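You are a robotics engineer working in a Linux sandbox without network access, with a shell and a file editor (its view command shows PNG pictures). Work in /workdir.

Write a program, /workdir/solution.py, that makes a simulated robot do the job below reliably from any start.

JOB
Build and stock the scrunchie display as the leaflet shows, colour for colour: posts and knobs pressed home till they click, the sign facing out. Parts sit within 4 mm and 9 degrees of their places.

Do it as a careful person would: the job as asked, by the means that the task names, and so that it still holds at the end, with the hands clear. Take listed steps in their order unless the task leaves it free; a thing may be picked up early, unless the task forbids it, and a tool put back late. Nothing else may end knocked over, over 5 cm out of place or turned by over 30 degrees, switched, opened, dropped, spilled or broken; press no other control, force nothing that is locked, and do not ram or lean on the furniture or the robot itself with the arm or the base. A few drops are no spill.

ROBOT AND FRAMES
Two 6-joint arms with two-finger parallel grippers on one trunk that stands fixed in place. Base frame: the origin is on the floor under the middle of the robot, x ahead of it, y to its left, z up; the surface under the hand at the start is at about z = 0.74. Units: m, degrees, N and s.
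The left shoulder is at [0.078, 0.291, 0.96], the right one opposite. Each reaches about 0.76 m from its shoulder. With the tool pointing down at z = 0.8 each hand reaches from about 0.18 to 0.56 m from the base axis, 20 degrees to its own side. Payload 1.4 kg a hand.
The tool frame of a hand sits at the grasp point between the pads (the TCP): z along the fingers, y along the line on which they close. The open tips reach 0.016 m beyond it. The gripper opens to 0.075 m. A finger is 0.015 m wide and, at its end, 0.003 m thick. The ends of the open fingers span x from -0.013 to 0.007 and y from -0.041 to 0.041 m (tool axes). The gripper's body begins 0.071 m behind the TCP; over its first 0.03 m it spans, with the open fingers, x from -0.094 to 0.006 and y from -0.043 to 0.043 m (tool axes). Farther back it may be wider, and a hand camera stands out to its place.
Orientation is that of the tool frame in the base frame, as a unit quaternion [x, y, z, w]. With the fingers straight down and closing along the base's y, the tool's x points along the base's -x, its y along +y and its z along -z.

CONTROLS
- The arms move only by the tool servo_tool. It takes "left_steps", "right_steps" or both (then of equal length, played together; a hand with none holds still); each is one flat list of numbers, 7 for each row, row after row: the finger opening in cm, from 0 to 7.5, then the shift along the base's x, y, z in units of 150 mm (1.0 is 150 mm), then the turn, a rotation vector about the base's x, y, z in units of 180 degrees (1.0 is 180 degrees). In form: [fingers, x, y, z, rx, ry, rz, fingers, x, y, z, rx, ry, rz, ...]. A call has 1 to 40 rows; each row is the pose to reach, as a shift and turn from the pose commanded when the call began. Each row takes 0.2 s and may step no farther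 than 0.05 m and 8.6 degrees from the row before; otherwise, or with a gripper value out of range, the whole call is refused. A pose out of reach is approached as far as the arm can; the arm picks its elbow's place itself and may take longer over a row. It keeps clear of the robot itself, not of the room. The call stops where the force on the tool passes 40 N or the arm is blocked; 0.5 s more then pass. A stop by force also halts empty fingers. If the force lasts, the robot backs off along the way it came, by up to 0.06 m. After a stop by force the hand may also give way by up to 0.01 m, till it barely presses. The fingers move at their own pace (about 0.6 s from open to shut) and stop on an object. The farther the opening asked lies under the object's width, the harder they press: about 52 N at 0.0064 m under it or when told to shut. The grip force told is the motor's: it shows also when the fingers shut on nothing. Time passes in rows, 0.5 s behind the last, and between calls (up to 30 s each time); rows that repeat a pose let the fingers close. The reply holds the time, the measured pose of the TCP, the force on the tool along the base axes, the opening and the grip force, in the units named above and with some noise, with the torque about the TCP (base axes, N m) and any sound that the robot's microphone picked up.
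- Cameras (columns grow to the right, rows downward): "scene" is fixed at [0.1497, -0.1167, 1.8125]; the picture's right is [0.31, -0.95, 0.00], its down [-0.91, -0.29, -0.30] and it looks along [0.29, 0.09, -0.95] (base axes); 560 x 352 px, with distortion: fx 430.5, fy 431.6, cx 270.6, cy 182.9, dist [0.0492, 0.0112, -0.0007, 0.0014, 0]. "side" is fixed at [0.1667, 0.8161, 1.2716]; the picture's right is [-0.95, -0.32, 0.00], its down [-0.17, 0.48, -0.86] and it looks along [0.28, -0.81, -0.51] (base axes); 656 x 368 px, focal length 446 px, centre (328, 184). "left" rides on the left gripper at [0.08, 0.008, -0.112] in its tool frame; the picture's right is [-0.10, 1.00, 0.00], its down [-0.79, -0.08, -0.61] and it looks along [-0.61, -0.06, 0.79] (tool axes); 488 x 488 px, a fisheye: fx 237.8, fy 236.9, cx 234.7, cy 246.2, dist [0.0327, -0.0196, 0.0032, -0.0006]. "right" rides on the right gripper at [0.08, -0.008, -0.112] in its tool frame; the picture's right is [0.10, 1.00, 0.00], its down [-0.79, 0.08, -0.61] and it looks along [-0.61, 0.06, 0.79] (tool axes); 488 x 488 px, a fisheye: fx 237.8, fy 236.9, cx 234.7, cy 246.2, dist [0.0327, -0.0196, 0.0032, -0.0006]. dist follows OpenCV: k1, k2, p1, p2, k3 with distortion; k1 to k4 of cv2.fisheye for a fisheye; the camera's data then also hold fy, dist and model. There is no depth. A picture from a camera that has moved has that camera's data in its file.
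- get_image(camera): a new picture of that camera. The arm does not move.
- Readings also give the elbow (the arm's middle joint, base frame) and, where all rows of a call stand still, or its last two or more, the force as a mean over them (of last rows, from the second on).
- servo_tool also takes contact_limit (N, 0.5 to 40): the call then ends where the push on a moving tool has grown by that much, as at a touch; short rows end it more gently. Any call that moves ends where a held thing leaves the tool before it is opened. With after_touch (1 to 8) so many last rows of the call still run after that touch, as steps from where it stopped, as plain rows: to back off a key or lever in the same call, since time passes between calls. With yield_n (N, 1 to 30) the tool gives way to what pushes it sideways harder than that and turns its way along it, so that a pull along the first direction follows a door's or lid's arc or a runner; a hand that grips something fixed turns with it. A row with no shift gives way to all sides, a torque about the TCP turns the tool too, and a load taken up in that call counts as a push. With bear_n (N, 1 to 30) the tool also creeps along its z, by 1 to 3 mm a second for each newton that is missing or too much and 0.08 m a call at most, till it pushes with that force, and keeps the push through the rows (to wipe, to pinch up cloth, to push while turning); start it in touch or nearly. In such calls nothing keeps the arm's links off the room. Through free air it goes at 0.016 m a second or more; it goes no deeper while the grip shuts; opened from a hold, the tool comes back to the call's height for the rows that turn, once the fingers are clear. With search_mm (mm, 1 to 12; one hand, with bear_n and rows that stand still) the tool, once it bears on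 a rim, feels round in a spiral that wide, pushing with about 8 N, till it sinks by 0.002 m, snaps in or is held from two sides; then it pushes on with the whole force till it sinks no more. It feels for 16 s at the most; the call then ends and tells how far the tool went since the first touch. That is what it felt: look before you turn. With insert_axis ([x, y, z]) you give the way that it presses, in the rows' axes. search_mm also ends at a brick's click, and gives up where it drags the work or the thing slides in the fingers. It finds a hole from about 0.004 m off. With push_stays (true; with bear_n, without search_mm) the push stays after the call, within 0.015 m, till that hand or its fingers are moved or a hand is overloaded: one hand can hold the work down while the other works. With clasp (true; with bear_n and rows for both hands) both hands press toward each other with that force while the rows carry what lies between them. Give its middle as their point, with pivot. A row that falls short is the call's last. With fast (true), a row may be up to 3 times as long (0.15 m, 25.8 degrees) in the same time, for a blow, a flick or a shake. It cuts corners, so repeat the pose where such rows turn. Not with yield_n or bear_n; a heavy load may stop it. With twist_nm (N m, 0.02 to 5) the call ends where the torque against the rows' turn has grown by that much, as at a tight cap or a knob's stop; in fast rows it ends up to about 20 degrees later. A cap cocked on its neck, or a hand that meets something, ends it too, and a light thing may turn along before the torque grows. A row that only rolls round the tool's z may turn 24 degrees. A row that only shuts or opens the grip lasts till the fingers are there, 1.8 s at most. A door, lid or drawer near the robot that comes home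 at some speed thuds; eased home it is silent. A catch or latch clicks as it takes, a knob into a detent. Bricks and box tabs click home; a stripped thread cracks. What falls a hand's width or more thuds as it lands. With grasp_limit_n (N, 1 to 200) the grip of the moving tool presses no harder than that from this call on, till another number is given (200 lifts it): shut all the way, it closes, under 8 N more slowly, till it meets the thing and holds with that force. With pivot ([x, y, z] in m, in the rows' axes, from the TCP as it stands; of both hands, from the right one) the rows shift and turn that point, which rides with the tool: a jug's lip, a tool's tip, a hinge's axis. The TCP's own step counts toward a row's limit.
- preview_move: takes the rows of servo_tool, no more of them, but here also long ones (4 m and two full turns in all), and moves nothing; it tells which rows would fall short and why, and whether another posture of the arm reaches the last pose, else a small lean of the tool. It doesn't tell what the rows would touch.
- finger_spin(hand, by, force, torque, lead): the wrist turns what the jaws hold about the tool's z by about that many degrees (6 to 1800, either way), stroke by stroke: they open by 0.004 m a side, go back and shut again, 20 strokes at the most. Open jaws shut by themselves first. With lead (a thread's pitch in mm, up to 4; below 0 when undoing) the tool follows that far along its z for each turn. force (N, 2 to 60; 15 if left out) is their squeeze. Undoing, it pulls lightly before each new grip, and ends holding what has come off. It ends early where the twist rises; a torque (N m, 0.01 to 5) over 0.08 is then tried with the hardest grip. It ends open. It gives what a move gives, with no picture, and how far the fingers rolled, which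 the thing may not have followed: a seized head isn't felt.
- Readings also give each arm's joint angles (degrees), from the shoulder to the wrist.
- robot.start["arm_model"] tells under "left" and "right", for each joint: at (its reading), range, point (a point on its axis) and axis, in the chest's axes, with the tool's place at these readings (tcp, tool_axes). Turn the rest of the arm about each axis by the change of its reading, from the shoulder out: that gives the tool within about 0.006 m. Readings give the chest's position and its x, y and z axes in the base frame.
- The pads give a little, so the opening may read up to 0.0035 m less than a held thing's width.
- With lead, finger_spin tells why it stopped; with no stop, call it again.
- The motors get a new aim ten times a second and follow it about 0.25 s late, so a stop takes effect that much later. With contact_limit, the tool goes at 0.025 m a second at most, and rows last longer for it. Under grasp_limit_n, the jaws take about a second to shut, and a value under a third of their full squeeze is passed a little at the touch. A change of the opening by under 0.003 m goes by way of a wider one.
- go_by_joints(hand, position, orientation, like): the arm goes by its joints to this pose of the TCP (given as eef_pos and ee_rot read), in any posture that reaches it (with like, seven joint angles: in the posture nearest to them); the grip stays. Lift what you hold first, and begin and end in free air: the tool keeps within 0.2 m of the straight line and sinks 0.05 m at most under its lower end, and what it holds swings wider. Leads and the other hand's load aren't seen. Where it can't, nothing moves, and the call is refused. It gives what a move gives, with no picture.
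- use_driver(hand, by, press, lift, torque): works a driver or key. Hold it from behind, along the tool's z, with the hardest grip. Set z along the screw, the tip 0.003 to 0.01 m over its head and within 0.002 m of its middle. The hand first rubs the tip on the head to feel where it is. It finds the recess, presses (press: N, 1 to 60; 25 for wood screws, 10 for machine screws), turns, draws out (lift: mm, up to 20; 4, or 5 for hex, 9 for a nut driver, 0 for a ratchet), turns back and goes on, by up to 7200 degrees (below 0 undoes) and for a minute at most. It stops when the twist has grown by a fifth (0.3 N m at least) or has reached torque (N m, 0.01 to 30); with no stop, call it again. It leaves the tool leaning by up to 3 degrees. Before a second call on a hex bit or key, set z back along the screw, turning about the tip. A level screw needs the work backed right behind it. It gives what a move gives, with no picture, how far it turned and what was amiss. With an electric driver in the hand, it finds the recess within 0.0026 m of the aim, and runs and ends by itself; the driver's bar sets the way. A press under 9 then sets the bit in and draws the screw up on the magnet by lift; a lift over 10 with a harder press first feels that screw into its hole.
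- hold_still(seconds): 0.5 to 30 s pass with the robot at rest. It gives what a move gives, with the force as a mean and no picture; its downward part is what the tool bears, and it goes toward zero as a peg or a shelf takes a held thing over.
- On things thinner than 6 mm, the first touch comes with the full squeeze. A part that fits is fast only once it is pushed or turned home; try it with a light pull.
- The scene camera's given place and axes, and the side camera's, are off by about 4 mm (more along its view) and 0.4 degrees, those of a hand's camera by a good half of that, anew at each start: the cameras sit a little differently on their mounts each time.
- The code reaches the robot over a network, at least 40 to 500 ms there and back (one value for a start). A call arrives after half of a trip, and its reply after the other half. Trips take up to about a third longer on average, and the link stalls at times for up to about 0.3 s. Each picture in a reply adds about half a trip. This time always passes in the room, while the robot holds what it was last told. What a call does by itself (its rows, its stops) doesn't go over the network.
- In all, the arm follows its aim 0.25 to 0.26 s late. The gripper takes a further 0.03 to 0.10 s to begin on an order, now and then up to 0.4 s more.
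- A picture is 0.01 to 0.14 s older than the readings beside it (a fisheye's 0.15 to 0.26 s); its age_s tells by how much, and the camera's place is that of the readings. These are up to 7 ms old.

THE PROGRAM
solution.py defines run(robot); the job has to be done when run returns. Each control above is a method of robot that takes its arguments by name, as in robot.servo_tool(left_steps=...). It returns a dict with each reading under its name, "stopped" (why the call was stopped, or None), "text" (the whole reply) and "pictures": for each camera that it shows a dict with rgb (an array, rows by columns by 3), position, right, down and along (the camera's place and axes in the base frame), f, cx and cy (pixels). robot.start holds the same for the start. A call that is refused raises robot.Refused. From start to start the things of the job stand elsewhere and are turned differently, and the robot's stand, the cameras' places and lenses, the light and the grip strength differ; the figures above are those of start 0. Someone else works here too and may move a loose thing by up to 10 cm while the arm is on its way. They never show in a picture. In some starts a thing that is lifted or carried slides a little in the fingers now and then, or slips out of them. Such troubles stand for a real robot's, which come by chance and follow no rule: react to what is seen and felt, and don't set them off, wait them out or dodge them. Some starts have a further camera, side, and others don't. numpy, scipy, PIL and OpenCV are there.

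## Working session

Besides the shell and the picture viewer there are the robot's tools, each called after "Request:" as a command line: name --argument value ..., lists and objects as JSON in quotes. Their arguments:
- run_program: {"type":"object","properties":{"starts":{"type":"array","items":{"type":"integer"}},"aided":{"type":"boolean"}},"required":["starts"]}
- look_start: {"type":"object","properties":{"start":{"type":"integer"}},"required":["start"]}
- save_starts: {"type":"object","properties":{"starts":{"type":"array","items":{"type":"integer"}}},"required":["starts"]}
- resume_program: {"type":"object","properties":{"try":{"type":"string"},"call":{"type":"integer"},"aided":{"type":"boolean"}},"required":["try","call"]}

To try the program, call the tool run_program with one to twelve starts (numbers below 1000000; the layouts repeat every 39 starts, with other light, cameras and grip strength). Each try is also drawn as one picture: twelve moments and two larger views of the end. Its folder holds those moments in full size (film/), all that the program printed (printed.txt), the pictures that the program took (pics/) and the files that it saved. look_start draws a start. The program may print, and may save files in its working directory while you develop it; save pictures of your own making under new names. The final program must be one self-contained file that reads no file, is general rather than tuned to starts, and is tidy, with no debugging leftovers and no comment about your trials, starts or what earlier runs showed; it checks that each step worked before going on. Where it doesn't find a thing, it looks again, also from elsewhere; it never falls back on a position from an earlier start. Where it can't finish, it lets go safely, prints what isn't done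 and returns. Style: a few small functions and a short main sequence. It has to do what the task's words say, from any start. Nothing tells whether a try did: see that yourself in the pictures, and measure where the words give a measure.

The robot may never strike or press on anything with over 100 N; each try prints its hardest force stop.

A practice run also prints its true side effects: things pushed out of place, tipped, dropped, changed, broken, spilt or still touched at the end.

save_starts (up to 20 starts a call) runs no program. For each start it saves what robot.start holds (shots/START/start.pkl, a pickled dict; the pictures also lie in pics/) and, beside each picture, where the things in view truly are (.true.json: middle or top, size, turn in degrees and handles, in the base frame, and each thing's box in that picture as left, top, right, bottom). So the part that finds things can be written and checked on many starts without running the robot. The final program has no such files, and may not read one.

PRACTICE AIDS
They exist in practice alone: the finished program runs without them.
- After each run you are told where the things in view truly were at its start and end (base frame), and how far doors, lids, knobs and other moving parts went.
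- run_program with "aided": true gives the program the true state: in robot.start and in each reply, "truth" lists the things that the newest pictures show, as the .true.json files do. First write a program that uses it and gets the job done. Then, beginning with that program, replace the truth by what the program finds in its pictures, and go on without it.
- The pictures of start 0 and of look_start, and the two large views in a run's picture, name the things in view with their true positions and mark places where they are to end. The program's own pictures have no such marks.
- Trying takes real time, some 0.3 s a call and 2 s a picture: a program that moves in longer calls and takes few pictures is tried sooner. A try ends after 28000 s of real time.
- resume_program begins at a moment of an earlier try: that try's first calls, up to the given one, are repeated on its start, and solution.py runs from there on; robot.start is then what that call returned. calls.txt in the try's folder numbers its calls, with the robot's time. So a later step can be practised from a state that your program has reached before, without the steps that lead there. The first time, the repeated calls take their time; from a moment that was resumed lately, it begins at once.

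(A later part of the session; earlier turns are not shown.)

```bash
cd /workdir; cat src/e1_move.py; cat src/e2_watch.py
```

```text
# ---------------------------------------------------------------- moving

class Setback(Exception):
    """A step did not work; it may be tried again."""


def play(world, arm, path, **options):
    """Runs one row for each set of joint angles, leading every joint by what its friction holds it back."""
    last, start = arm.joints, arm.command
    lead, rows = joints_for(arm.side, start)[0] - last, []
    for joints in path:
        lead, last = np.clip(lead + 8 * (joints - last), -FRICTION, FRICTION), joints
        before, arm.command = arm.command, forward(arm.side, joints + lead)[0]
        way = twist_between(before, arm.command)
        count = 1 + int(np.max(np.linalg.norm(way.reshape(2, 3), axis=1) / [0.048, 0.145]))
        for k in range(1, count + 1):
            step = twist_between(start, nudged(before, way * k / count))
            rows += [100 * arm.grip, *step[:3] / 0.15, *step[3:] / np.pi]
    return servo(world, arm, rows, **options)


def servo(world, arm, rows, **options):
    reply = world.call("servo_tool", **{arm.name + "_steps": [float(value) for value in rows]}, **options)
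    arm.halted = bool(reply["stopped"])
    fell_short = "out of reach" in reply["text"] and apart(arm.command, arm.read_tool) > 0.008
    if arm.halted or fell_short or "commanded pose is now the measured" in reply["text"]:
        arm.command = arm.read_tool
    return reply


def stay(world, arm, count=1, **options):
    return servo(world, arm, [100 * arm.grip, 0, 0, 0, 0, 0, 0] * count, **options)


def relax(world, arm):
    """Stops pushing, and stays where the tool has got to."""
    play(world, arm, [arm.joints])


def set_grip(world, arm, opening, **options):
    arm.grip = opening
    return stay(world, arm, 2, **options)


def glide(world, arm, *goals, step=0.015, **options):
    """Goes in straight lines through the goals, and slows down before each."""
    tools = [arm.tool()]
    for goal in goals:
        start, way = tools[-1], twist_between(tools[-1], goal)
        count = 1 + int(max(np.linalg.norm(way[:3]) / step, np.linalg.norm(way[3:]) / 0.08))
        tools += [nudged(start, way * min(1, k / (count + 0.3))) for k in range(1, count + 3)]
    return play(world, arm, arm.joints_for(np.array(tools[1:]))[0], **options)


def arrive(world, arm, goal, tolerance=0.0015, tries=3):
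    """Takes out what the joints' friction has left between the tool and its goal; gives in to what is in the way."""
    aim = goal
    for _ in range(tries):
        miss = twist_between(arm.tool(), goal)
        if np.linalg.norm(miss * [1, 1, 0.7, 0.05, 0.05, 0.05]) < tolerance:
            return
        aim = nudged(aim, 0.7 * miss)
        if np.linalg.norm(glide(world, arm, aim)[arm.name + "_ft_force"]) > 18:
            return relax(world, arm)


def come_down(world, arm, target, height):
    """Comes down by height to where the readings should be target, with every joint arriving from the same side
    each time, so that what friction leaves of a miss is the same each time too."""
    path = joints_for(arm.side, pose(np.arange(height, -0.001, -0.0025)[:, None] * Z) @ target)[0]
    aside = path[0] + np.where(path[0] - path[-1] < -0.001, -0.5, 0.5)
    play(world, arm, [(arm.joints + path[0]) / 2, path[0], aside, aside, *path, path[-1]])


def feel_forward(world, arm, start, nose, way):
    """From where the readings are start, sets the nose on what lies 5 mm below, bears on it lightly and rubs it along way.
    Each joint is given what it yields under that push, or else the soft wrist would let the nose run off."""
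    along, down, push = (np.interp(range(23), [0, 1, 4, 18, 20], stages)[:, None] for stages in
                         ([0, 0, 0, 1, 1], [0.003, 0.006, 0.006, 0.006, 0.006], [0, 0, 4, 4, 7]))
    path = joints_for(arm.side, pose(along * way - down * Z) @ start)[0]
    tool, points, axes = forward(arm.side, path[0])
    play(world, arm, path - push * np.cross(axes, place(tool, nose) - points)[:, 2] / STIFFNESS)


def bear_down(world, arm, depth, force):
    """Goes straight down by depth, pushes there till the push has grown by force, and eases off again."""
    drops = np.arange(1, min(38, (depth + 0.002 * force) / 0.003)) * 0.003
    if not play(world, arm, joints_for(arm.side, pose(-drops[:, None] * Z) @ arm.read_tool)[0],
                contact_limit=force)["stopped"]:
        relax(world, arm)


def joint_line(arm, start, end):
    """Evenly spaced joint angles from start to end, close enough to be rows."""
    tools = forward(arm.side, np.linspace(start, end, 9))[0]
    pace = max(np.max(abs(np.linalg.norm(twist_between(a, b).reshape(2, 3), axis=1)) / [0.034, 0.11])
               for a, b in zip(tools, tools[1:]))
    return np.linspace(start, end, 2 + int(8 * pace))[1:]


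def route(world, arm, goal):
    """Joint angles along a short way to the goal that keeps well clear of everything."""
    def raised(tool, height):
        """The tool goes straight up while that is comfortable, and the shoulder lifts it the rest of the way."""
        lifts = np.linspace(0, max(0, height - tool[2, 3]), 12)
        joints, spare = arm.joints_for(pose(lifts[:, None] * Z) @ tool)
        last = np.flatnonzero(spare >= min(6, spare[0]))[-1]
        joints[last, 1] -= np.degrees((lifts[-1] - lifts[last]) / np.linalg.norm((tool[:3, 3] - arm_base(arm.side))[:2]))
        return np.clip(joints[last], JOINT_LOW + [2, 2, 10, 2, 2, 2], JOINT_HIGH - 2)

    start, ways = arm.tool(), []
    for height in (0, 0.83, 0.86, 0.89, 0.92, 0.95, 0.98, 1.02, 1.06):
        stops = [arm.joints, raised(start, height), raised(goal, height), raised(goal, 0)]
        way = np.vstack([joint_line(arm, a, b) for a, b in zip(stops, stops[1:])])
        fine = np.vstack([way, (way[1:] + way[:-1]) / 2])
        room = gaps(world, arm, fine, max(arm.opening, arm.grip), world.load(arm)).min(1)
        places = arm.tools_at(fine)[:, :3, 3]
        away = np.min([np.linalg.norm((places - end[:3, 3])[:, :2], axis=1) for end in (start, goal)], 0)
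        ways.append((np.min(room - np.minimum(0.4 * away, 0.025)), way))
        if ways[-1][0] > 0:
            break
    margin, way = max(ways, key=lambda entry: entry[0])
    if margin < -0.02:
        raise Setback("no free way for the arm")
    return way


def travel(world, arm, goal):
    """Goes through free air to the goal; where a row has fallen short, the way is planned anew from there."""
    for _ in range(3):
        way = route(world, arm, goal)
        for part in np.array_split(way, 1 + len(way) // 24):
            if stopped := play(world, arm, [*part, *[part[-1]] * 3])["stopped"]:
                raise Setback(f"the {arm.name} arm stopped on its way: {stopped}")
            if apart(arm.read_tool, forward(arm.side, part[-1])[0]) > 0.015:
                arm.command = arm.read_tool
                break
        else:
            return
    raise Setback(f"the {arm.name} arm does not get there")


def lift_clear(world, arm):
    """Goes straight up till the hand and what it holds are free of everything."""
    tools = pose(np.arange(0.02, 0.12, 0.01)[:, None] * Z) @ arm.tool()
    joints, spare = arm.joints_for(tools)
    room = np.minimum(gaps(world, arm, joints, arm.opening, world.load(arm)).min(1), 0.008)
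    glide(world, arm, tools[np.argmax(room + np.minimum(spare - 3, 0))])


def park(world, arm):
    if not parked(arm):
        travel(world, arm, parking(arm))


def make_room(world, arm):
    park(world, next(other for other in world.arms.values() if other is not arm))


# ---------------------------------------------------------------- keeping track of the things

NEAR_HALF = dict(centre=(0.43, 0), half=(0.31, 0.68))


def resting_pose(world, kind, point):
    """How a loose part lies at this place: on the mat, on the table or, for a ring, leaning on the mat's edge."""
    mat = world.where(world.one("mat"))
    aside = place(inverse(mat), point)[1]
    beyond = abs(aside) - MAT_HALF[1]
    if kind == "knob":
        return pose([*point[:2], (MAT_Z if beyond < 0.003 else TABLE_Z) + KNOB_HALF])
    lean = np.interp(beyond, [-0.005, 0.004, 0.012, 0.022, 0.03], [0, 29, 22, 16, 0])
    height = np.interp(beyond, [0, 0.022, 0.03], [MAT_Z, TABLE_Z + 0.005, TABLE_Z]) + RING_HALF
    return pose([*point[:2], height], mat[:3, :3] @ turn(X, -np.sign(aside) * lean))


def loose_parts(world):
    return [thing for thing in world.things if thing.kind in ("ring", "knob") and not thing.parent]


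def still_needed(world, kind, label):
    return sum(step[:2] == (kind, label) for step in steps()) - sum(part.fitted for part in world.all(kind, label))


def sightings(world, view):
    """The rings and knobs in a view that are of a sort still needed and no piece of something else, the surest first."""
    taken = [(*thing.solid(world.where(thing)), 0.01) for thing in world.things
             if thing.kind in ("rack", "holder", "clutter", "plinth") or thing.kind == "sign" and not thing.held]
    found = []
    for sure, point, kind, label in sorted(find_rings(view) + find_knobs(view), key=lambda seen: -seen[0]):
        if still_needed(world, kind, label) and all(distance_to(point, *shape) > gap for *shape, gap in taken):
            taken.append((pose(point), HALF_SIZES[kind], True, HALF_SIZES["knob"][0] - 0.005))
            found.append((sure, point, kind, label))
    return found


def notice(world, name, picture, certain=None, **region):
    """Brings the list of loose rings and knobs up to date with what a picture shows; one may be certain to be there."""
    view, known = PlanView(world, name, picture, MAT_Z + 0.009, **region), loose_parts(world)
    for sure, point, kind, label in sightings(world, view):
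        sight = point - world.camera(name, picture)[:3, 3]
        point = point + sight / sight[2] * (resting_pose(world, kind, point)[2, 3] - point[2])
        same = [thing for thing in known
                if thing.kind == kind and np.linalg.norm((world.where(thing)[:3, 3] - point)[:2]) < 0.025]
        thing = same[0] if same else world.add(kind, pose(point), spread(0), label)
        if same:
            known.remove(thing)
        believed = world.where(thing)[:3, 3]
        off = np.linalg.norm((believed - point)[:2]) * (sure > thing.sure / 2)
        if thing is certain and kind == "ring" and off > 0.006:  # shadows mislead its outline as much as this sighting
            world.put(thing, resting_pose(world, kind, (point + believed) / 2), spread(0.004, 0.001))
            world.match(name, picture, [thing])
        elif not same or off > 0.012:
            world.put(thing, resting_pose(world, kind, point), spread(0.004, 0.001))
            thing.maybe_lying = kind == "knob"
        if sure > thing.sure:
            thing.sure, thing.label = sure, label
    for thing in known:
        middle = world.where(thing)[:3, 3]
        in_view = view.at(view.shows * view.on_table, middle + spokes(12) * (thing.half[0] + 0.014)).min() > 0.99
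        gone = in_view and view.at(view.bare, middle + spokes(12) * thing.half[0] * 0.65).mean() > 0.5
        if thing is not certain and (gone or not still_needed(world, thing.kind, thing.label)):
            world.remove(thing)


def picture_from(world, name):
    world.call("hold_still", seconds=0.5)
    return world.call("get_image", camera=name)["pictures"][name]


def look(world, arm, *things):
    """Takes a picture with the hand's camera and refines the estimates of the arm and of these things."""
    picture = picture_from(world, arm.name)
    world.belief.restart((arm.name, "wobble"), spread(0.0008, 0.0008, 0.2, 0.2))
    if world.all("plinth"):
        world.match(arm.name, picture, [None, *map(world.one, ("mat", "plinth", "rack"))])
    if things:
        world.match(arm.name, picture, things)
    return picture


def look_from(world, arm, tool, *things):
    make_room(world, arm)
    travel(world, arm, tool)
    if arm.grip < WIDEST:
        set_grip(world, arm, WIDEST)
    return look(world, arm, *things)


def overview(world):
    for arm in world.arms.values():
        park(world, arm)
    return picture_from(world, "scene")


def views(world):
    """Pictures of the table: from above first and then, while more are asked for, from each hand."""
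    yield "scene", overview(world)
    for arm in world.arms.values():
        for x, y in ((0.3, 0.05), (0.5, 0.1), (0.55, 0.38), (0.3, 0.35)):
            yield arm.name, look_from(world, arm, vantage(world, arm, np.array([x, y * arm.side, MAT_Z]), 0.93))
        park(world, arm)


def find_fixtures(world):
    """Finds the mat, the plinth, the rack and what stands beside the mat."""
    for thing in list(world.things):
        world.remove(thing)
    mat = world.add("mat", pose([0.6, 0, MAT_Z - MAT_HALF[2]]), spread(0))
    for name, picture in views(world):
        mat_fit, frame = find_mat(PlanView(world, name, picture, MAT_Z, **NEAR_HALF))
        if mat_fit > 0.7:
            world.put(mat, shifted(frame, -MAT_HALF * Z), spread(0.01, 0, 1.5))
            plinth_fit, frame = find_plinth(PlanView(world, name, picture, PLINTH_Z, **NEAR_HALF))
            if plinth_fit > 0.4:
                break
    else:
        raise Setback("the mat and the plinth are not to be seen")
    world.match(name, picture, [mat, world.add("plinth", shifted(frame, -PLINTH_HALF * Z), spread(0.01, 0, 3))])
    rack = world.add("rack", world.where(mat) @ RACK_ON_MAT, spread(0.005, 0, 1))
    world.add("sign", SIGN_BY_RACK, spread(0.001, 0.0005, 0.5, 0.5), parent=rack)
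    world.add("holder", shifted(SIGN_BY_RACK, (SIGN_SUNK - SIGN_HALF - HOLDER_HALF) * Z), spread(0), parent=rack)
    for frame, half in find_clutter(PlanView(world, name, picture, TABLE_Z + 0.01)):
        world.add("clutter", frame, spread(0), half=half)
    notice(world, name, picture)


def survey(world):
    """Looks over the table from above for things that have been moved, and tells whether the plinth was seen."""
    picture, plinth = overview(world), world.one("plinth")
    fit, frame = find_plinth(PlanView(world, "scene", picture, PLINTH_Z, **NEAR_HALF))
    frame, known = shifted(frame, -PLINTH_HALF * Z), world.where(plinth)
    if fit > 0.4 and apart(frame, known) > 0.015:
        world.put(plinth, frame @ pose(rotation=turn(Z, 180 * (frame[:3, 0] @ known[:3, 0] < 0))), spread(0.01, 0, 3))
        world.match("scene", picture, [plinth])
        world.belief.loosen(plinth, spread(0.002, 0, 1))
    notice(world, "scene", picture)
    return fit > 0.4


def viewpoints(world, arm, point, heights, swing=0):
    """Tool poses at these heights from which the hand's camera has a point in the middle of its picture, and how
    awkward each is. The wish is to be swung aside by swing from the direction in which the arm reaches for it."""
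    heading = np.degrees(np.arctan2(*(point - arm_base(arm.side))[1::-1]))
    heights, swings, tilts = lattice(heights, range(-150, 151, 10), range(0, 41, 10)).reshape(-1, 3).T
    rotations = tool_rotation(heading + swings, tilts)
    sight = rotations @ unit(np.array([-0.3, 0, 1]))
    tools = pose(point - sight * ((point[2] - heights) / sight[:, 2])[:, None], rotations)
    joints, spare = arm.joints_for(tools)
    room = gaps(world, arm, joints, WIDEST).min(1)
    cramped = np.maximum(12 - spare, 0) + 1000 * np.maximum(0.035 - room, 0) + 100 * ((spare < 4) | (room < 0.012))
    return tools, cramped + 25 * behind_stand(point - RING_R * X, tools @ arm.mount) + abs(swings - swing) / 6 + tilts / 15


def vantage(world, arm, point, height, swing=0):
    tools, awkward = viewpoints(world, arm, point, height + np.array([0, 0.04, 0.08]), swing)
    return tools[np.argmin(awkward + 100 * tools[:, 2, 3])]


def face_view(world, arm, sign):
    """A tool pose from which the hand's camera sees as much as it can of one of the sign's faces."""
    frame = world.where(sign)
    tools, awkward = viewpoints(world, arm, frame[:3, 3], (0.84, 0.87, 0.9, 0.93, 0.96))
    eyes = (tools @ arm.mount)[:, :3, 3]
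    rays = np.linspace(place(frame, lattice((-1, -0.5, 0.5, 1), [0], (0, 1)).reshape(-1, 1, 3) * SIGN_HALF), eyes, 30)[2:]
    free = np.all([distance_to(rays, *shape) > 0 for *shape, _ in solids(world)], (0, 1))
    sight = eyes - frame[:3, 3]
    shown = free.mean(0) * np.minimum(abs(unit(sight) @ frame[:3, 1]), 0.6)
    return tools[np.argmin(awkward - 100 * shown + 40 * np.linalg.norm(sight, axis=1))]


def find_hole(picture, camera, centre):
    """How much darker than the base round it a fallen knob's hole shows at best, and the knob's yaw and tip for that."""
    yaws, tips = lattice(np.arange(0, 360, 5), np.arange(80, 181, 8)).reshape(-1, 2).T
    frames = pose(centre, turn(Z, yaws) @ turn(Y, tips))
    base = np.vstack([spokes(12) * 0.002, spokes(12) * 0.0068]) - KNOB_HALF * Z
    light = sample(tints_of(picture), project(picture, camera, place(frames, base)))[..., 2]
    depth = np.sort(light[:, 12:], 1)[:, :3].mean(1) - light[:, :12].mean(1)
    depth *= frames[:, :3, 2] @ unit(centre - camera[:3, 3]) > 0.35
    return depth.max(), yaws[depth.argmax()], tips[depth.argmax()]


def look_round(world, knob):
    """Looks at a knob from all sides: if its hole shows, it has fallen over."""
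    arm, finds = world.arms["left" if world.where(knob)[1, 3] > 0 else "right"], []
    for swing in (-110, -40, 40, 110):
        world.belief.loosen(knob, spread(0.003, 0.0005))
        picture = look_from(world, arm, vantage(world, arm, world.where(knob)[:3, 3], 0.81, swing), knob)
        finds.append(find_hole(picture, arm.camera(), world.where(knob)[:3, 3]))
    (depth, yaw, tip), knob.maybe_lying = max(finds), False
    if depth > 0.48:
        back = TURN_BACK[min(TURN_BACK, key=lambda rest: abs(rest - tip))]
        world.put(knob, pose(world.where(knob)[:3, 3], turn(Z, yaw) @ turn(Y, back)), spread(0.001, 0.001))


def tell_posts(world, arm, picture):
    """For each seat of the rack and each length of post: how far up the seat's post has the colour of its foot."""
    rack, camera, heights = world.where(world.one("rack")), arm.camera(), np.arange(0.005, 0.09, 0.001)
    across = unit(np.cross(Z, place(inverse(rack), camera[:3, 3])))
    shafts = lattice(RACK_SEATS, [0], heights + RACK_HALF[2])[:, :, None] + np.outer([-0.0055, 0, 0.0055], across)
    pixels = project(picture, camera, place(rack, shafts)).reshape(len(RACK_SEATS), -1, 2)
    tints = sample(tints_of(picture), pixels).reshape(shafts.shape)
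    shows = sample(world.hidden(arm.name, picture), pixels, 1).reshape(shafts.shape[:-1]) == 0
    foot = np.median(tints[:, heights < 0.04], 1, keepdims=True)
    wood = np.mean((ramp(np.linalg.norm((tints - foot) / [0.1, 0.04, 0.3], axis=-1), 2, 1) - 0.5) * shows, -1)
    return np.stack([wood[:, heights < length - TENON - PEG].sum(1) for length in POST_LENGTH.values()], 1)


def get_bearings(world):
    """Each hand looks at the mat, the plinth and the rack, to learn where it truly is and which post stands where."""
    mat, plinth, rack = (world.where(world.one(kind)) for kind in ("mat", "plinth", "rack"))
    votes = 0
    for arm in world.arms.values():
        for point, height, swing in ((place(mat, [-0.13, 0.17 * arm.side, 0]), 0.96, 0), (plinth[:3, 3], 0.94, 30 * arm.side),
                                     (plinth[:3, 3], 0.92, -30 * arm.side), (rack[:3, 3] + 0.07 * Z, 0.93, 25 * arm.side)):
            picture = look_from(world, arm, vantage(world, arm, point, height, swing))
        votes = votes + tell_posts(world, arm, picture)
        park(world, arm)
    order = max(permutations(range(3)), key=lambda order: votes[range(3), order].sum())
    for x, k in zip(RACK_SEATS, order):
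        world.add("post", pose([x, 0, RACK_HALF[2]]), spread(0.001, 0.0005, 0, 0.5), list(POST_LENGTH)[k], world.one("rack"))
    survey(world)
```

Request:
run_program --starts '[265,267,268,271,272,273,275,282,283,287,291,300]'

```text
start 265: the program ran to its end; ended at 997 s after 546 calls; force stops 0; side effects: none; picture: runs/059_start265/film.png
truly, at the start (base frame, m): display plinth middle [0.336, 0.023, 0.766], turned 12.0 degrees; pink sample scrunchie middle [0.376, 0.165, 0.762], turned 150.0 degrees; green sample scrunchie middle [0.438, -0.15, 0.762], turned -22.0 degrees; green sample scrunchie middle [0.37, 0.299, 0.762], turned -135.0 degrees; cream sample scrunchie middle [0.273, -0.411, 0.75], turned -84.0 degrees; pink sample scrunchie middle [0.252, 0.322, 0.762], turned -83.0 degrees; gold sample scrunchie middle [0.265, -0.333, 0.762], turned 168.0 degrees; gold sample scrunchie middle [0.277, 0.19, 0.762], turned -168.0 degrees; green sample scrunchie middle [0.228, -0.208, 0.762], turned -61.0 degrees; cream sample scrunchie middle [0.376, 0.383, 0.75], turned -16.0 degrees; name sign middle [0.517, -0.145, 0.778], turned -90.0 degrees; short post middle [0.517, 0.02, 0.79], turned -90.0 degrees; post knob middle [0.313, -0.1, 0.764], turned -59.0 degrees; tall post middle [0.517, -0.04, 0.81], turned -90.0 degrees; post knob middle [0.378, -0.314, 0.764], turned -59.0 degrees; medium post middle [0.517, 0.08, 0.8], turned -90.0 degrees
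truly, at the end (base frame, m): display plinth middle [0.336, 0.023, 0.766], turned 12.0 degrees; pink sample scrunchie middle [0.254, 0.023, 0.79], turned 93.0 degrees; green sample scrunchie middle [0.255, 0.021, 0.809], turned -6.0 degrees; green sample scrunchie middle [0.332, 0.038, 0.79], turned -175.0 degrees; cream sample scrunchie middle [0.333, 0.038, 0.809], turned 36.0 degrees; pink sample scrunchie middle [0.332, 0.039, 0.829], turned -180.0 degrees; gold sample scrunchie middle [0.333, 0.04, 0.848], turned -79.0 degrees; gold sample scrunchie middle [0.411, 0.055, 0.79], turned -153.0 degrees; green sample scrunchie middle [0.409, 0.056, 0.809], turned -68.0 degrees; cream sample scrunchie middle [0.41, 0.055, 0.829], turned -74.0 degrees; name sign middle [0.345, -0.013, 0.792], turned 13.0 degrees; short post middle [0.254, 0.021, 0.798], turned -144.0 degrees; post knob middle [0.254, 0.021, 0.837], turned -27.0 degrees; tall post middle [0.333, 0.039, 0.818], turned -98.0 degrees; post knob middle [0.333, 0.039, 0.877], turned -7.0 degrees; medium post middle [0.411, 0.056, 0.808], turned -118.0 degrees

start 267: the program ran to its end; ended at 1685 s after 829 calls; force stops 0; side effects: none; picture: runs/059_start267/film.png
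truly, at the start (base frame, m): display plinth middle [0.422, -0.02, 0.766], turned -90.0 degrees; pink sample scrunchie middle [0.604, 0.303, 0.762], turned 72.0 degrees; green sample scrunchie middle [0.427, -0.43, 0.75], turned -136.0 degrees; green sample scrunchie middle [0.54, 0.377, 0.75], turned 0.0 degrees; cream sample scrunchie middle [0.298, -0.371, 0.762], turned 158.0 degrees; pink sample scrunchie middle [0.39, 0.305, 0.762], turned -115.0 degrees; gold sample scrunchie middle [0.311, -0.092, 0.762], turned -165.0 degrees; gold sample scrunchie middle [0.327, 0.009, 0.762], turned 94.0 degrees; green sample scrunchie middle [0.575, -0.353, 0.762], turned -164.0 degrees; cream sample scrunchie middle [0.472, 0.166, 0.762], turned -99.0 degrees; name sign middle [0.567, -0.145, 0.778], turned -90.0 degrees; short post middle [0.567, 0.02, 0.79], turned -90.0 degrees; post knob middle [0.265, -0.247, 0.764], turned -170.0 degrees; tall post middle [0.567, -0.04, 0.81], turned -90.0 degrees; post knob middle [0.35, -0.219, 0.764], turned -140.0 degrees; medium post middle [0.567, 0.08, 0.8], turned -90.0 degrees
truly, at the end (base frame, m): display plinth middle [0.424, -0.021, 0.766], turned -90.0 degrees; pink sample scrunchie middle [0.44, -0.02, 0.829], turned 33.0 degrees; green sample scrunchie middle [0.44, -0.101, 0.809], turned -16.0 degrees; green sample scrunchie middle [0.44, -0.02, 0.79], turned -111.0 degrees; cream sample scrunchie middle [0.44, -0.022, 0.809], turned -52.0 degrees; pink sample scrunchie middle [0.438, 0.06, 0.79], turned 168.0 degrees; gold sample scrunchie middle [0.44, -0.102, 0.79], turned 145.0 degrees; gold sample scrunchie middle [0.441, -0.021, 0.848], turned 75.0 degrees; green sample scrunchie middle [0.44,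 0.058, 0.809], turned -123.0 degrees; cream sample scrunchie middle [0.44, -0.1, 0.829], turned -129.0 degrees; name sign middle [0.387, -0.022, 0.792], turned -90.0 degrees; short post middle [0.439, 0.059, 0.798], turned -109.0 degrees; post knob middle [0.44, -0.101, 0.857], turned 160.0 degrees; tall post middle [0.44, -0.021, 0.818], turned -110.0 degrees; post knob middle [0.439, 0.059, 0.837], turned -109.0 degrees; medium post middle [0.44, -0.101, 0.808], turned -113.0 degrees
Setback: the post does not go in
Setback: the post does not go in

start 268: the program ran to its end; ended at 1112 s after 563 calls; force stops 0; side effects: none; picture: runs/059_start268/film.png
truly, at the start (base frame, m): display plinth middle [0.438, 0.079, 0.766], turned -80.0 degrees; pink sample scrunchie middle [0.361, 0.288, 0.762], turned -35.0 degrees; green sample scrunchie middle [0.327, -0.265, 0.762], turned -73.0 degrees; green sample scrunchie middle [0.543, 0.387, 0.76], turned 70.0 degrees; cream sample scrunchie middle [0.283, -0.361, 0.755], turned 72.0 degrees; pink sample scrunchie middle [0.38, 0.439, 0.75], turned -3.0 degrees; gold sample scrunchie middle [0.462, -0.166, 0.762], turned -97.0 degrees; gold sample scrunchie middle [0.3, 0.026, 0.762], turned 170.0 degrees; green sample scrunchie middle [0.523, -0.301, 0.762], turned -148.0 degrees; cream sample scrunchie middle [0.459, 0.309, 0.762], turned 142.0 degrees; name sign middle [0.57, -0.103, 0.778], turned -90.0 degrees; short post middle [0.57, 0.062, 0.79], turned -90.0 degrees; post knob middle [0.29, -0.074, 0.764], turned -96.0 degrees; tall post middle [0.57, 0.002, 0.81], turned -90.0 degrees; post knob middle [0.374, -0.375, 0.752], turned 75.0 degrees; medium post middle [0.57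, 0.122, 0.8], turned -90.0 degrees
truly, at the end (base frame, m): display plinth middle [0.438, 0.079, 0.766], turned -80.0 degrees; pink sample scrunchie middle [0.453, 0.081, 0.829], turned -65.0 degrees; green sample scrunchie middle [0.468, 0.002, 0.809], turned -53.0 degrees; green sample scrunchie middle [0.439, 0.16, 0.809], turned -16.0 degrees; cream sample scrunchie middle [0.467, 0.002, 0.829], turned -168.0 degrees; pink sample scrunchie middle [0.44, 0.161, 0.79], turned -24.0 degrees; gold sample scrunchie middle [0.454, 0.081, 0.848], turned -67.0 degrees; gold sample scrunchie middle [0.468, 0.003, 0.79], turned 140.0 degrees; green sample scrunchie middle [0.454, 0.082, 0.79], turned -126.0 degrees; cream sample scrunchie middle [0.453, 0.082, 0.809], turned 92.0 degrees; name sign middle [0.402, 0.072, 0.792], turned -80.0 degrees; short post middle [0.439, 0.161, 0.798], turned -98.0 degrees; post knob middle [0.439, 0.161, 0.837], turned -57.0 degrees; tall post middle [0.453, 0.082, 0.818], turned -88.0 degrees; post knob middle [0.468, 0.003, 0.857], turned 155.0 degrees; medium post middle [0.468, 0.003, 0.808], turned -69.0 degrees

start 271: the program ran to its end; ended at 1174 s after 667 calls; force stops 0; side effects: none; picture: runs/059_start271/film.png
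truly, at the start (base frame, m): display plinth middle [0.472, 0.03, 0.766], turned -90.0 degrees; pink sample scrunchie middle [0.388, 0.436, 0.75], turned 42.0 degrees; green sample scrunchie middle [0.344, -0.279, 0.762], turned -62.0 degrees; green sample scrunchie middle [0.353, -0.036, 0.762], turned -111.0 degrees; cream sample scrunchie middle [0.641, -0.282, 0.762], turned 166.0 degrees; pink sample scrunchie middle [0.514, 0.362, 0.762], turned 25.0 degrees; gold sample scrunchie middle [0.449, -0.311, 0.762], turned 9.0 degrees; gold sample scrunchie middle [0.425, 0.285, 0.762], turned 71.0 degrees; green sample scrunchie middle [0.37, -0.371, 0.75], turned 11.0 degrees; cream sample scrunchie middle [0.592, 0.21, 0.762], turned 165.0 degrees; name sign middle [0.617, -0.095, 0.778], turned -90.0 degrees; short post middle [0.617, 0.07, 0.79], turned -90.0 degrees; post knob middle [0.314, 0.07, 0.764], turned -45.0 degrees; tall post middle [0.617, 0.01, 0.81], turned -90.0 degrees; post knob middle [0.54, -0.218, 0.764], turned -65.0 degrees; medium post middle [0.617, 0.13, 0.8], turned -90.0 degrees
truly, at the end (base frame, m): display plinth middle [0.472, 0.03, 0.766], turned -90.0 degrees; pink sample scrunchie middle [0.489, 0.03, 0.829], turned -36.0 degrees; green sample scrunchie middle [0.488, 0.109, 0.809], turned -18.0 degrees; green sample scrunchie middle [0.489, 0.03, 0.79], turned -92.0 degrees; cream sample scrunchie middle [0.489, 0.03, 0.809], turned -162.0 degrees; pink sample scrunchie middle [0.488, 0.109, 0.79], turned 13.0 degrees; gold sample scrunchie middle [0.489, 0.03, 0.848], turned 55.0 degrees; gold sample scrunchie middle [0.489, -0.05, 0.79], turned 62.0 degrees; green sample scrunchie middle [0.488, -0.05, 0.809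], turned 142.0 degrees; cream sample scrunchie middle [0.488, -0.049, 0.829], turned 130.0 degrees; name sign middle [0.435, 0.031, 0.792], turned -90.0 degrees; short post middle [0.488, 0.11, 0.798], turned -99.0 degrees; post knob middle [0.488, -0.05, 0.857], turned -34.0 degrees; tall post middle [0.488, 0.03, 0.818], turned -101.0 degrees; post knob middle [0.488, 0.11, 0.837], turned -35.0 degrees; medium post middle [0.488, -0.05, 0.808], turned -106.0 degrees
Setback: the ring has missed its post
Setback: the ring is not where it was
Setback: the sign is not down in its place

start 272: the program ran to its end; ended at 985 s after 552 calls; force stops 0; side effects: none; picture: runs/059_start272/film.png
truly, at the start (base frame, m): display plinth middle [0.393, 0.003, 0.766], turned 65.0 degrees; pink sample scrunchie middle [0.319, 0.316, 0.762], turned -15.0 degrees; green sample scrunchie middle [0.245, -0.233, 0.762], turned 51.0 degrees; green sample scrunchie middle [0.37, 0.199, 0.762], turned 95.0 degrees; cream sample scrunchie middle [0.253, -0.324, 0.762], turned -113.0 degrees; pink sample scrunchie middle [0.464, 0.284, 0.762], turned -105.0 degrees; gold sample scrunchie middle [0.242, -0.023, 0.762], turned 170.0 degrees; gold sample scrunchie middle [0.224, 0.348, 0.762], turned 113.0 degrees; green sample scrunchie middle [0.499, -0.313, 0.762], turned -13.0 degrees; cream sample scrunchie middle [0.312, 0.409, 0.753], turned -180.0 degrees; name sign middle [0.521, -0.098, 0.778], turned -89.0 degrees; short post middle [0.518, 0.067, 0.79], turned -89.0 degrees; post knob middle [0.52, -0.194, 0.764], turned -7.0 degrees; tall post middle [0.519, 0.007, 0.81], turned -89.0 degrees; post knob middle [0.245, -0.096, 0.764],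 turned -62.0 degrees; medium post middle [0.517, 0.127, 0.8], turned -89.0 degrees
truly, at the end (base frame, m): display plinth middle [0.393, 0.003, 0.766], turned 65.0 degrees; pink sample scrunchie middle [0.378, 0.009, 0.829], turned -80.0 degrees; green sample scrunchie middle [0.412, 0.082, 0.809], turned 107.0 degrees; green sample scrunchie middle [0.379, 0.011, 0.79], turned 78.0 degrees; cream sample scrunchie middle [0.412, 0.082, 0.829], turned -56.0 degrees; pink sample scrunchie middle [0.345, -0.061, 0.79], turned -171.0 degrees; gold sample scrunchie middle [0.412, 0.083, 0.79], turned 114.0 degrees; gold sample scrunchie middle [0.378, 0.01, 0.848], turned -54.0 degrees; green sample scrunchie middle [0.344, -0.063, 0.809], turned 83.0 degrees; cream sample scrunchie middle [0.379, 0.01, 0.809], turned 66.0 degrees; name sign middle [0.427, -0.013, 0.792], turned 66.0 degrees; short post middle [0.345, -0.062, 0.798], turned -133.0 degrees; post knob middle [0.345, -0.062, 0.837], turned 18.0 degrees; tall post middle [0.379, 0.01, 0.818], turned -105.0 degrees; post knob middle [0.379, 0.01, 0.877], turned -77.0 degrees; medium post middle [0.412, 0.083, 0.808], turned -105.0 degrees
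Setback: things have moved about the ring

start 273: the program ran to its end; ended at 1069 s after 531 calls; force stops 0; side effects: none; picture: runs/059_start273/film.png
truly, at the start (base frame, m): display plinth middle [0.35, 0.074, 0.766], turned 10.0 degrees; pink sample scrunchie middle [0.372, 0.283, 0.762], turned 12.0 degrees; green sample scrunchie middle [0.367, -0.054, 0.762], turned -12.0 degrees; green sample scrunchie middle [0.463, -0.052, 0.762], turned -49.0 degrees; cream sample scrunchie middle [0.22, -0.224, 0.762], turned -116.0 degrees; pink sample scrunchie middle [0.521, 0.215, 0.762], turned -53.0 degrees; gold sample scrunchie middle [0.306, -0.142, 0.762], turned -176.0 degrees; gold sample scrunchie middle [0.268, 0.351, 0.762], turned 8.0 degrees; green sample scrunchie middle [0.493, -0.326, 0.762], turned -55.0 degrees; cream sample scrunchie middle [0.557, 0.347, 0.762], turned -44.0 degrees; name sign middle [0.517, -0.095, 0.778], turned -90.0 degrees; short post middle [0.517, 0.07, 0.79], turned -90.0 degrees; post knob middle [0.394, -0.38, 0.752], turned -9.0 degrees; tall post middle [0.517, 0.01, 0.81], turned -90.0 degrees; post knob middle [0.278, -0.084, 0.764], turned -160.0 degrees; medium post middle [0.517, 0.13, 0.8], turned -90.0 degrees
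truly, at the end (base frame, m): display plinth middle [0.35, 0.074, 0.766], turned 10.0 degrees; pink sample scrunchie middle [0.347, 0.089, 0.829], turned -18.0 degrees; green sample scrunchie middle [0.346, 0.089, 0.79], turned -13.0 degrees; green sample scrunchie middle [0.268, 0.075, 0.809], turned -107.0 degrees; cream sample scrunchie middle [0.425, 0.103, 0.829], turned -95.0 degrees; pink sample scrunchie middle [0.268, 0.075, 0.79], turned -123.0 degrees; gold sample scrunchie middle [0.426, 0.103, 0.79], turned -144.0 degrees; gold sample scrunchie middle [0.347, 0.089, 0.848], turned -86.0 degrees; green sample scrunchie middle [0.427, 0.104, 0.809], turned 33.0 degrees; cream sample scrunchie middle [0.347, 0.089, 0.809], turned -65.0 degrees; name sign middle [0.356, 0.037, 0.792], turned 10.0 degrees; short post middle [0.269, 0.076, 0.798], turned -147.0 degrees; post knob middle [0.426, 0.104, 0.857], turned 51.0 degrees; tall post middle [0.347, 0.09, 0.818], turned -99.0 degrees; post knob middle [0.269, 0.076, 0.837], turned -160.0 degrees; medium post middle [0.426, 0.104, 0.808], turned -122.0 degrees

start 275: the program ran to its end; ended at 990 s after 587 calls; force stops 1, the hardest at 40 N; side effects: none; picture: runs/059_start275/film.png
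truly, at the start (base frame, m): display plinth middle [0.427, 0.06, 0.766], turned 104.0 degrees; pink sample scrunchie middle [0.408, 0.381, 0.762], turned -21.0 degrees; green sample scrunchie middle [0.515, -0.22, 0.762], turned 82.0 degrees; green sample scrunchie middle [0.269, 0.161, 0.762], turned -99.0 degrees; cream sample scrunchie middle [0.348, -0.339, 0.759], turned -25.0 degrees; pink sample scrunchie middle [0.529, 0.358, 0.762], turned 166.0 degrees; gold sample scrunchie middle [0.374, -0.161, 0.762], turned 19.0 degrees; gold sample scrunchie middle [0.269, 0.402, 0.758], turned 55.0 degrees; green sample scrunchie middle [0.591, -0.271, 0.762], turned 100.0 degrees; cream sample scrunchie middle [0.579, 0.221, 0.762], turned -148.0 degrees; name sign middle [0.567, -0.095, 0.778], turned -90.0 degrees; short post middle [0.567, 0.07, 0.79], turned -90.0 degrees; post knob middle [0.293, -0.074, 0.764], turned 115.0 degrees; tall post middle [0.567, 0.01, 0.81], turned -90.0 degrees; post knob middle [0.446, -0.126, 0.764], turned 1.0 degrees; medium post middle [0.567, 0.13, 0.8], turned -90.0 degrees
truly, at the end (base frame, m): display plinth middle [0.427, 0.06, 0.766], turned 104.0 degrees; pink sample scrunchie middle [0.431, -0.021, 0.79], turned -77.0 degrees; green sample scrunchie middle [0.431, -0.023, 0.809], turned 96.0 degrees; green sample scrunchie middle [0.412, 0.056, 0.79], turned -84.0 degrees; cream sample scrunchie middle [0.411, 0.055, 0.809], turned 115.0 degrees; pink sample scrunchie middle [0.411, 0.057, 0.829], turned 119.0 degrees; gold sample scrunchie middle [0.412, 0.056, 0.848], turned 33.0 degrees; gold sample scrunchie middle [0.392, 0.134, 0.79], turned -99.0 degrees; green sample scrunchie middle [0.393, 0.133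, 0.809], turned 125.0 degrees; cream sample scrunchie middle [0.394, 0.133, 0.829], turned -163.0 degrees; name sign middle [0.463, 0.068, 0.792], turned 104.0 degrees; short post middle [0.43, -0.022, 0.798], turned -114.0 degrees; post knob middle [0.393, 0.134, 0.857], turned 109.0 degrees; tall post middle [0.412, 0.056, 0.818], turned -96.0 degrees; post knob middle [0.43, -0.022, 0.837], turned 15.0 degrees; medium post middle [0.393, 0.134, 0.808], turned -96.0 degrees
Setback: things have moved about the ring

start 282: the program ran to its end; ended at 1118 s after 615 calls; force stops 1, the hardest at 40 N; side effects: none; picture: runs/059_start282/film.png
truly, at the start (base frame, m): display plinth middle [0.43, 0.074, 0.766], turned 36.0 degrees; pink sample scrunchie middle [0.453, 0.267, 0.762], turned 33.0 degrees; green sample scrunchie middle [0.629, -0.302, 0.762], turned -26.0 degrees; green sample scrunchie middle [0.4, 0.434, 0.75], turned -76.0 degrees; cream sample scrunchie middle [0.335, -0.304, 0.762], turned -18.0 degrees; pink sample scrunchie middle [0.57, 0.409, 0.756], turned 72.0 degrees; gold sample scrunchie middle [0.395, -0.096, 0.762], turned 158.0 degrees; gold sample scrunchie middle [0.35, 0.255, 0.762], turned 109.0 degrees; green sample scrunchie middle [0.469, -0.345, 0.757], turned -100.0 degrees; cream sample scrunchie middle [0.616, 0.317, 0.762], turned 122.0 degrees; name sign middle [0.617, -0.095, 0.778], turned -90.0 degrees; short post middle [0.617, 0.07, 0.79], turned -90.0 degrees; post knob middle [0.306, -0.148, 0.764], turned -170.0 degrees; tall post middle [0.617, 0.01, 0.81], turned -90.0 degrees; post knob middle [0.364, -0.191, 0.764], turned -49.0 degrees; medium post middle [0.617, 0.13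, 0.8], turned -90.0 degrees
truly, at the end (base frame, m): display plinth middle [0.43, 0.074, 0.766], turned 36.0 degrees; pink sample scrunchie middle [0.357, 0.039, 0.79], turned -42.0 degrees; green sample scrunchie middle [0.485, 0.135, 0.809], turned 27.0 degrees; green sample scrunchie middle [0.355, 0.039, 0.809], turned 179.0 degrees; cream sample scrunchie middle [0.485, 0.133, 0.829], turned 68.0 degrees; pink sample scrunchie middle [0.42, 0.088, 0.829], turned -50.0 degrees; gold sample scrunchie middle [0.422, 0.087, 0.848], turned 175.0 degrees; gold sample scrunchie middle [0.485, 0.135, 0.79], turned 106.0 degrees; green sample scrunchie middle [0.421, 0.086, 0.79], turned 41.0 degrees; cream sample scrunchie middle [0.421, 0.087, 0.809], turned 88.0 degrees; name sign middle [0.451, 0.044, 0.792], turned 37.0 degrees; short post middle [0.356, 0.039, 0.798], turned -123.0 degrees; post knob middle [0.421, 0.087, 0.877], turned -149.0 degrees; tall post middle [0.421, 0.087, 0.818], turned -94.0 degrees; post knob middle [0.356, 0.039, 0.837], turned -12.0 degrees; medium post middle [0.485, 0.134, 0.808], turned -94.0 degrees
Setback: the knob is not where it was

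start 283: the program ran to its end; ended at 1146 s after 623 calls; force stops 0; side effects: none; picture: runs/059_start283/film.png
truly, at the start (base frame, m): display plinth middle [0.465, -0.071, 0.766], turned -89.0 degrees; pink sample scrunchie middle [0.651, 0.246, 0.762], turned 108.0 degrees; green sample scrunchie middle [0.61, -0.294, 0.762], turned 71.0 degrees; green sample scrunchie middle [0.343, 0.144, 0.762], turned -153.0 degrees; cream sample scrunchie middle [0.372, -0.446, 0.757], turned -172.0 degrees; pink sample scrunchie middle [0.484, 0.216, 0.762], turned -17.0 degrees; gold sample scrunchie middle [0.462, -0.441, 0.758], turned -5.0 degrees; gold sample scrunchie middle [0.553, 0.303, 0.757], turned -173.0 degrees; green sample scrunchie middle [0.558, -0.417, 0.762], turned -156.0 degrees; cream sample scrunchie middle [0.594, 0.146, 0.762], turned 74.0 degrees; name sign middle [0.611, -0.194, 0.778], turned -89.0 degrees; short post middle [0.609, -0.029, 0.79], turned -89.0 degrees; post knob middle [0.479, -0.315, 0.764], turned -60.0 degrees; tall post middle [0.61, -0.089, 0.81], turned -89.0 degrees; post knob middle [0.367, -0.228, 0.764], turned 50.0 degrees; medium post middle [0.608, 0.031, 0.8], turned -89.0 degrees
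truly, at the end (base frame, m): display plinth middle [0.465, -0.071, 0.766], turned -89.0 degrees; pink sample scrunchie middle [0.481, 0.009, 0.79], turned 57.0 degrees; green sample scrunchie middle [0.482, -0.15, 0.809], turned 41.0 degrees; green sample scrunchie middle [0.481, -0.07, 0.79], turned -163.0 degrees; cream sample scrunchie middle [0.481, -0.071, 0.809], turned -42.0 degrees; pink sample scrunchie middle [0.482, -0.07, 0.829], turned -7.0 degrees; gold sample scrunchie middle [0.481, -0.151, 0.79], turned 84.0 degrees; gold sample scrunchie middle [0.482, -0.071, 0.848], turned 97.0 degrees; green sample scrunchie middle [0.479, 0.008, 0.809], turned -75.0 degrees; cream sample scrunchie middle [0.481, -0.15, 0.829], turned 37.0 degrees; name sign middle [0.428, -0.072, 0.792], turned -89.0 degrees; short post middle [0.48, 0.009, 0.798], turned -49.0 degrees; post knob middle [0.482, -0.151, 0.857], turned -29.0 degrees; tall post middle [0.481, -0.071, 0.818], turned -79.0 degrees; post knob middle [0.481, -0.071, 0.877], turned 70.0 degrees; medium post middle [0.482, -0.151, 0.808], turned -130.0 degrees
Setback: the ring has missed its post

start 287: the program ran to its end; ended at 1385 s after 707 calls; force stops 0; side effects: none; picture: runs/059_start287/film.png
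truly, at the start (base frame, m): display plinth middle [0.48, 0.004, 0.766], turned 92.0 degrees; pink sample scrunchie middle [0.545, 0.409, 0.756], turned 90.0 degrees; green sample scrunchie middle [0.308, 0.009, 0.762], turned 174.0 degrees; green sample scrunchie middle [0.413, 0.396, 0.76], turned -55.0 degrees; cream sample scrunchie middle [0.289, -0.296, 0.762], turned 171.0 degrees; pink sample scrunchie middle [0.541, 0.25, 0.762], turned -177.0 degrees; gold sample scrunchie middle [0.301, -0.143, 0.762], turned -60.0 degrees; gold sample scrunchie middle [0.33, 0.095, 0.762], turned -94.0 degrees; green sample scrunchie middle [0.551, -0.29, 0.762], turned 149.0 degrees; cream sample scrunchie middle [0.282, 0.217, 0.762], turned -100.0 degrees; name sign middle [0.567, -0.095, 0.778], turned -90.0 degrees; short post middle [0.567, 0.07, 0.79], turned -90.0 degrees; post knob middle [0.367, -0.308, 0.764], turned -44.0 degrees; tall post middle [0.567, 0.01, 0.81], turned -90.0 degrees; post knob middle [0.438, -0.314, 0.764], turned -160.0 degrees; medium post middle [0.567, 0.13, 0.8], turned -90.0 degrees
truly, at the end (base frame, m): display plinth middle [0.48, 0.004, 0.766], turned 92.0 degrees; pink sample scrunchie middle [0.467, -0.076, 0.79], turned -8.0 degrees; green sample scrunchie middle [0.464, 0.003, 0.79], turned 164.0 degrees; green sample scrunchie middle [0.463, 0.083, 0.809], turned -153.0 degrees; cream sample scrunchie middle [0.461, 0.083, 0.829], turned 159.0 degrees; pink sample scrunchie middle [0.464, 0.004, 0.829], turned 153.0 degrees; gold sample scrunchie middle [0.463, 0.003, 0.848], turned -62.0 degrees; gold sample scrunchie middle [0.461, 0.084, 0.79], turned -62.0 degrees; green sample scrunchie middle [0.468,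 -0.076, 0.809], turned -138.0 degrees; cream sample scrunchie middle [0.465, 0.004, 0.809], turned -128.0 degrees; name sign middle [0.371, 0.035, 0.774], turned 64.0 degrees; short post middle [0.467, -0.077, 0.798], turned -117.0 degrees; post knob middle [0.467, -0.077, 0.837], turned -4.0 degrees; tall post middle [0.464, 0.003, 0.818], turned -96.0 degrees; post knob middle [0.464, 0.003, 0.877], turned -119.0 degrees; medium post middle [0.462, 0.083, 0.808], turned -99.0 degrees
Setback: the right arm stopped on its way: stopped in row 18 (right hand): the held thing left the tool; the commanded pose is now the measured one
Setback: no such sign is to be seen
Setback: no such sign is to be seen
Setback: no such sign is to be seen
Setback: no such sign is to be seen
Setback: no such sign is to be seen
Not done: sign

start 291: the program ran to its end; ended at 1039 s after 581 calls; force stops 0; side effects: none; picture: runs/059_start291/film.png
truly, at the start (base frame, m): display plinth middle [0.421, -0.014, 0.766], turned 85.0 degrees; pink sample scrunchie middle [0.242, 0.309, 0.762], turned -157.0 degrees; green sample scrunchie middle [0.463, -0.201, 0.762], turned 116.0 degrees; green sample scrunchie middle [0.257, 0.11, 0.762], turned -177.0 degrees; cream sample scrunchie middle [0.275, -0.377, 0.762], turned -137.0 degrees; pink sample scrunchie middle [0.362, 0.384, 0.75], turned 59.0 degrees; gold sample scrunchie middle [0.228, -0.245, 0.762], turned -144.0 degrees; gold sample scrunchie middle [0.357, 0.282, 0.762], turned -86.0 degrees; green sample scrunchie middle [0.409, -0.36, 0.762], turned 19.0 degrees; cream sample scrunchie middle [0.333, 0.213, 0.762], turned 179.0 degrees; name sign middle [0.517, -0.145, 0.778], turned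 -90.0 degrees; short post middle [0.517, 0.02, 0.79], turned -90.0 degrees; post knob middle [0.25, -0.008, 0.764], turned -47.0 degrees; tall post middle [0.517, -0.04, 0.81], turned -90.0 degrees; post knob middle [0.239, -0.09, 0.764], turned -12.0 degrees; medium post middle [0.517, 0.08, 0.8], turned -90.0 degrees
truly, at the end (base frame, m): display plinth middle [0.421, -0.014, 0.766], turned 85.0 degrees; pink sample scrunchie middle [0.405, -0.012, 0.829], turned 89.0 degrees; green sample scrunchie middle [0.413, 0.066, 0.809], turned 152.0 degrees; green sample scrunchie middle [0.406, -0.011, 0.79], turned -164.0 degrees; cream sample scrunchie middle [0.406, -0.012, 0.809], turned -61.0 degrees; pink sample scrunchie middle [0.399, -0.092, 0.79], turned -46.0 degrees; gold sample scrunchie middle [0.405, -0.014, 0.848], turned 111.0 degrees; gold sample scrunchie middle [0.411, 0.068, 0.79], turned -119.0 degrees; green sample scrunchie middle [0.398, -0.093, 0.809], turned 37.0 degrees; cream sample scrunchie middle [0.412, 0.068, 0.829], turned 134.0 degrees; name sign middle [0.458, -0.018, 0.792], turned 85.0 degrees; short post middle [0.398, -0.092, 0.798], turned -134.0 degrees; post knob middle [0.405, -0.013, 0.877], turned -63.0 degrees; tall post middle [0.405, -0.013, 0.818], turned -94.0 degrees; post knob middle [0.412, 0.067, 0.857], turned -38.0 degrees; medium post middle [0.412, 0.067, 0.808], turned -95.0 degrees

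start 300: the program ran to its end; ended at 1044 s after 553 calls; force stops 0; side effects: none; picture: runs/059_start300/film.png
truly, at the start (base frame, m): display plinth middle [0.386, 0.106, 0.766], turned 178.0 degrees; pink sample scrunchie middle [0.259, 0.434, 0.757], turned -71.0 degrees; green sample scrunchie middle [0.598, -0.228, 0.762], turned 133.0 degrees; green sample scrunchie middle [0.451, 0.477, 0.75], turned 76.0 degrees; cream sample scrunchie middle [0.288, -0.152, 0.762], turned -6.0 degrees; pink sample scrunchie middle [0.407, 0.285, 0.762], turned 150.0 degrees; gold sample scrunchie middle [0.438, -0.284, 0.762], turned 83.0 degrees; gold sample scrunchie middle [0.519, 0.384, 0.762], turned 83.0 degrees; green sample scrunchie middle [0.348, -0.331, 0.75], turned 100.0 degrees; cream sample scrunchie middle [0.512, 0.229, 0.762], turned 96.0 degrees; name sign middle [0.564, -0.059, 0.778], turned -89.0 degrees; short post middle [0.562, 0.106, 0.79], turned -89.0 degrees; post knob middle [0.473, -0.058, 0.764], turned -51.0 degrees; tall post middle [0.562, 0.046, 0.81], turned -89.0 degrees; post knob middle [0.276, -0.037, 0.764], turned 74.0 degrees; medium post middle [0.561, 0.166, 0.8], turned -89.0 degrees
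truly, at the end (base frame, m): display plinth middle [0.386, 0.106, 0.766], turned 178.0 degrees; pink sample scrunchie middle [0.466, 0.086, 0.79], turned 166.0 degrees; green sample scrunchie middle [0.466, 0.087, 0.809], turned 139.0 degrees; green sample scrunchie middle [0.386, 0.09, 0.79], turned 12.0 degrees; cream sample scrunchie middle [0.385, 0.091, 0.809], turned 1.0 degrees; pink sample scrunchie middle [0.384, 0.089, 0.829], turned 96.0 degrees; gold sample scrunchie middle [0.385, 0.091, 0.848], turned 139.0 degrees; gold sample scrunchie middle [0.305, 0.093, 0.79], turned 60.0 degrees; green sample scrunchie middle [0.305, 0.092, 0.809], turned -103.0 degrees; cream sample scrunchie middle [0.306, 0.093, 0.829], turned 63.0 degrees; name sign middle [0.386, 0.143, 0.792], turned 178.0 degrees; short post middle [0.465, 0.087, 0.798], turned -111.0 degrees; post knob middle [0.465, 0.087, 0.837], turned -33.0 degrees; tall post middle [0.385, 0.09, 0.818], turned -91.0 degrees; post knob middle [0.385, 0.09, 0.877], turned 72.0 degrees; medium post middle [0.305, 0.093, 0.808], turned -122.0 degrees
```

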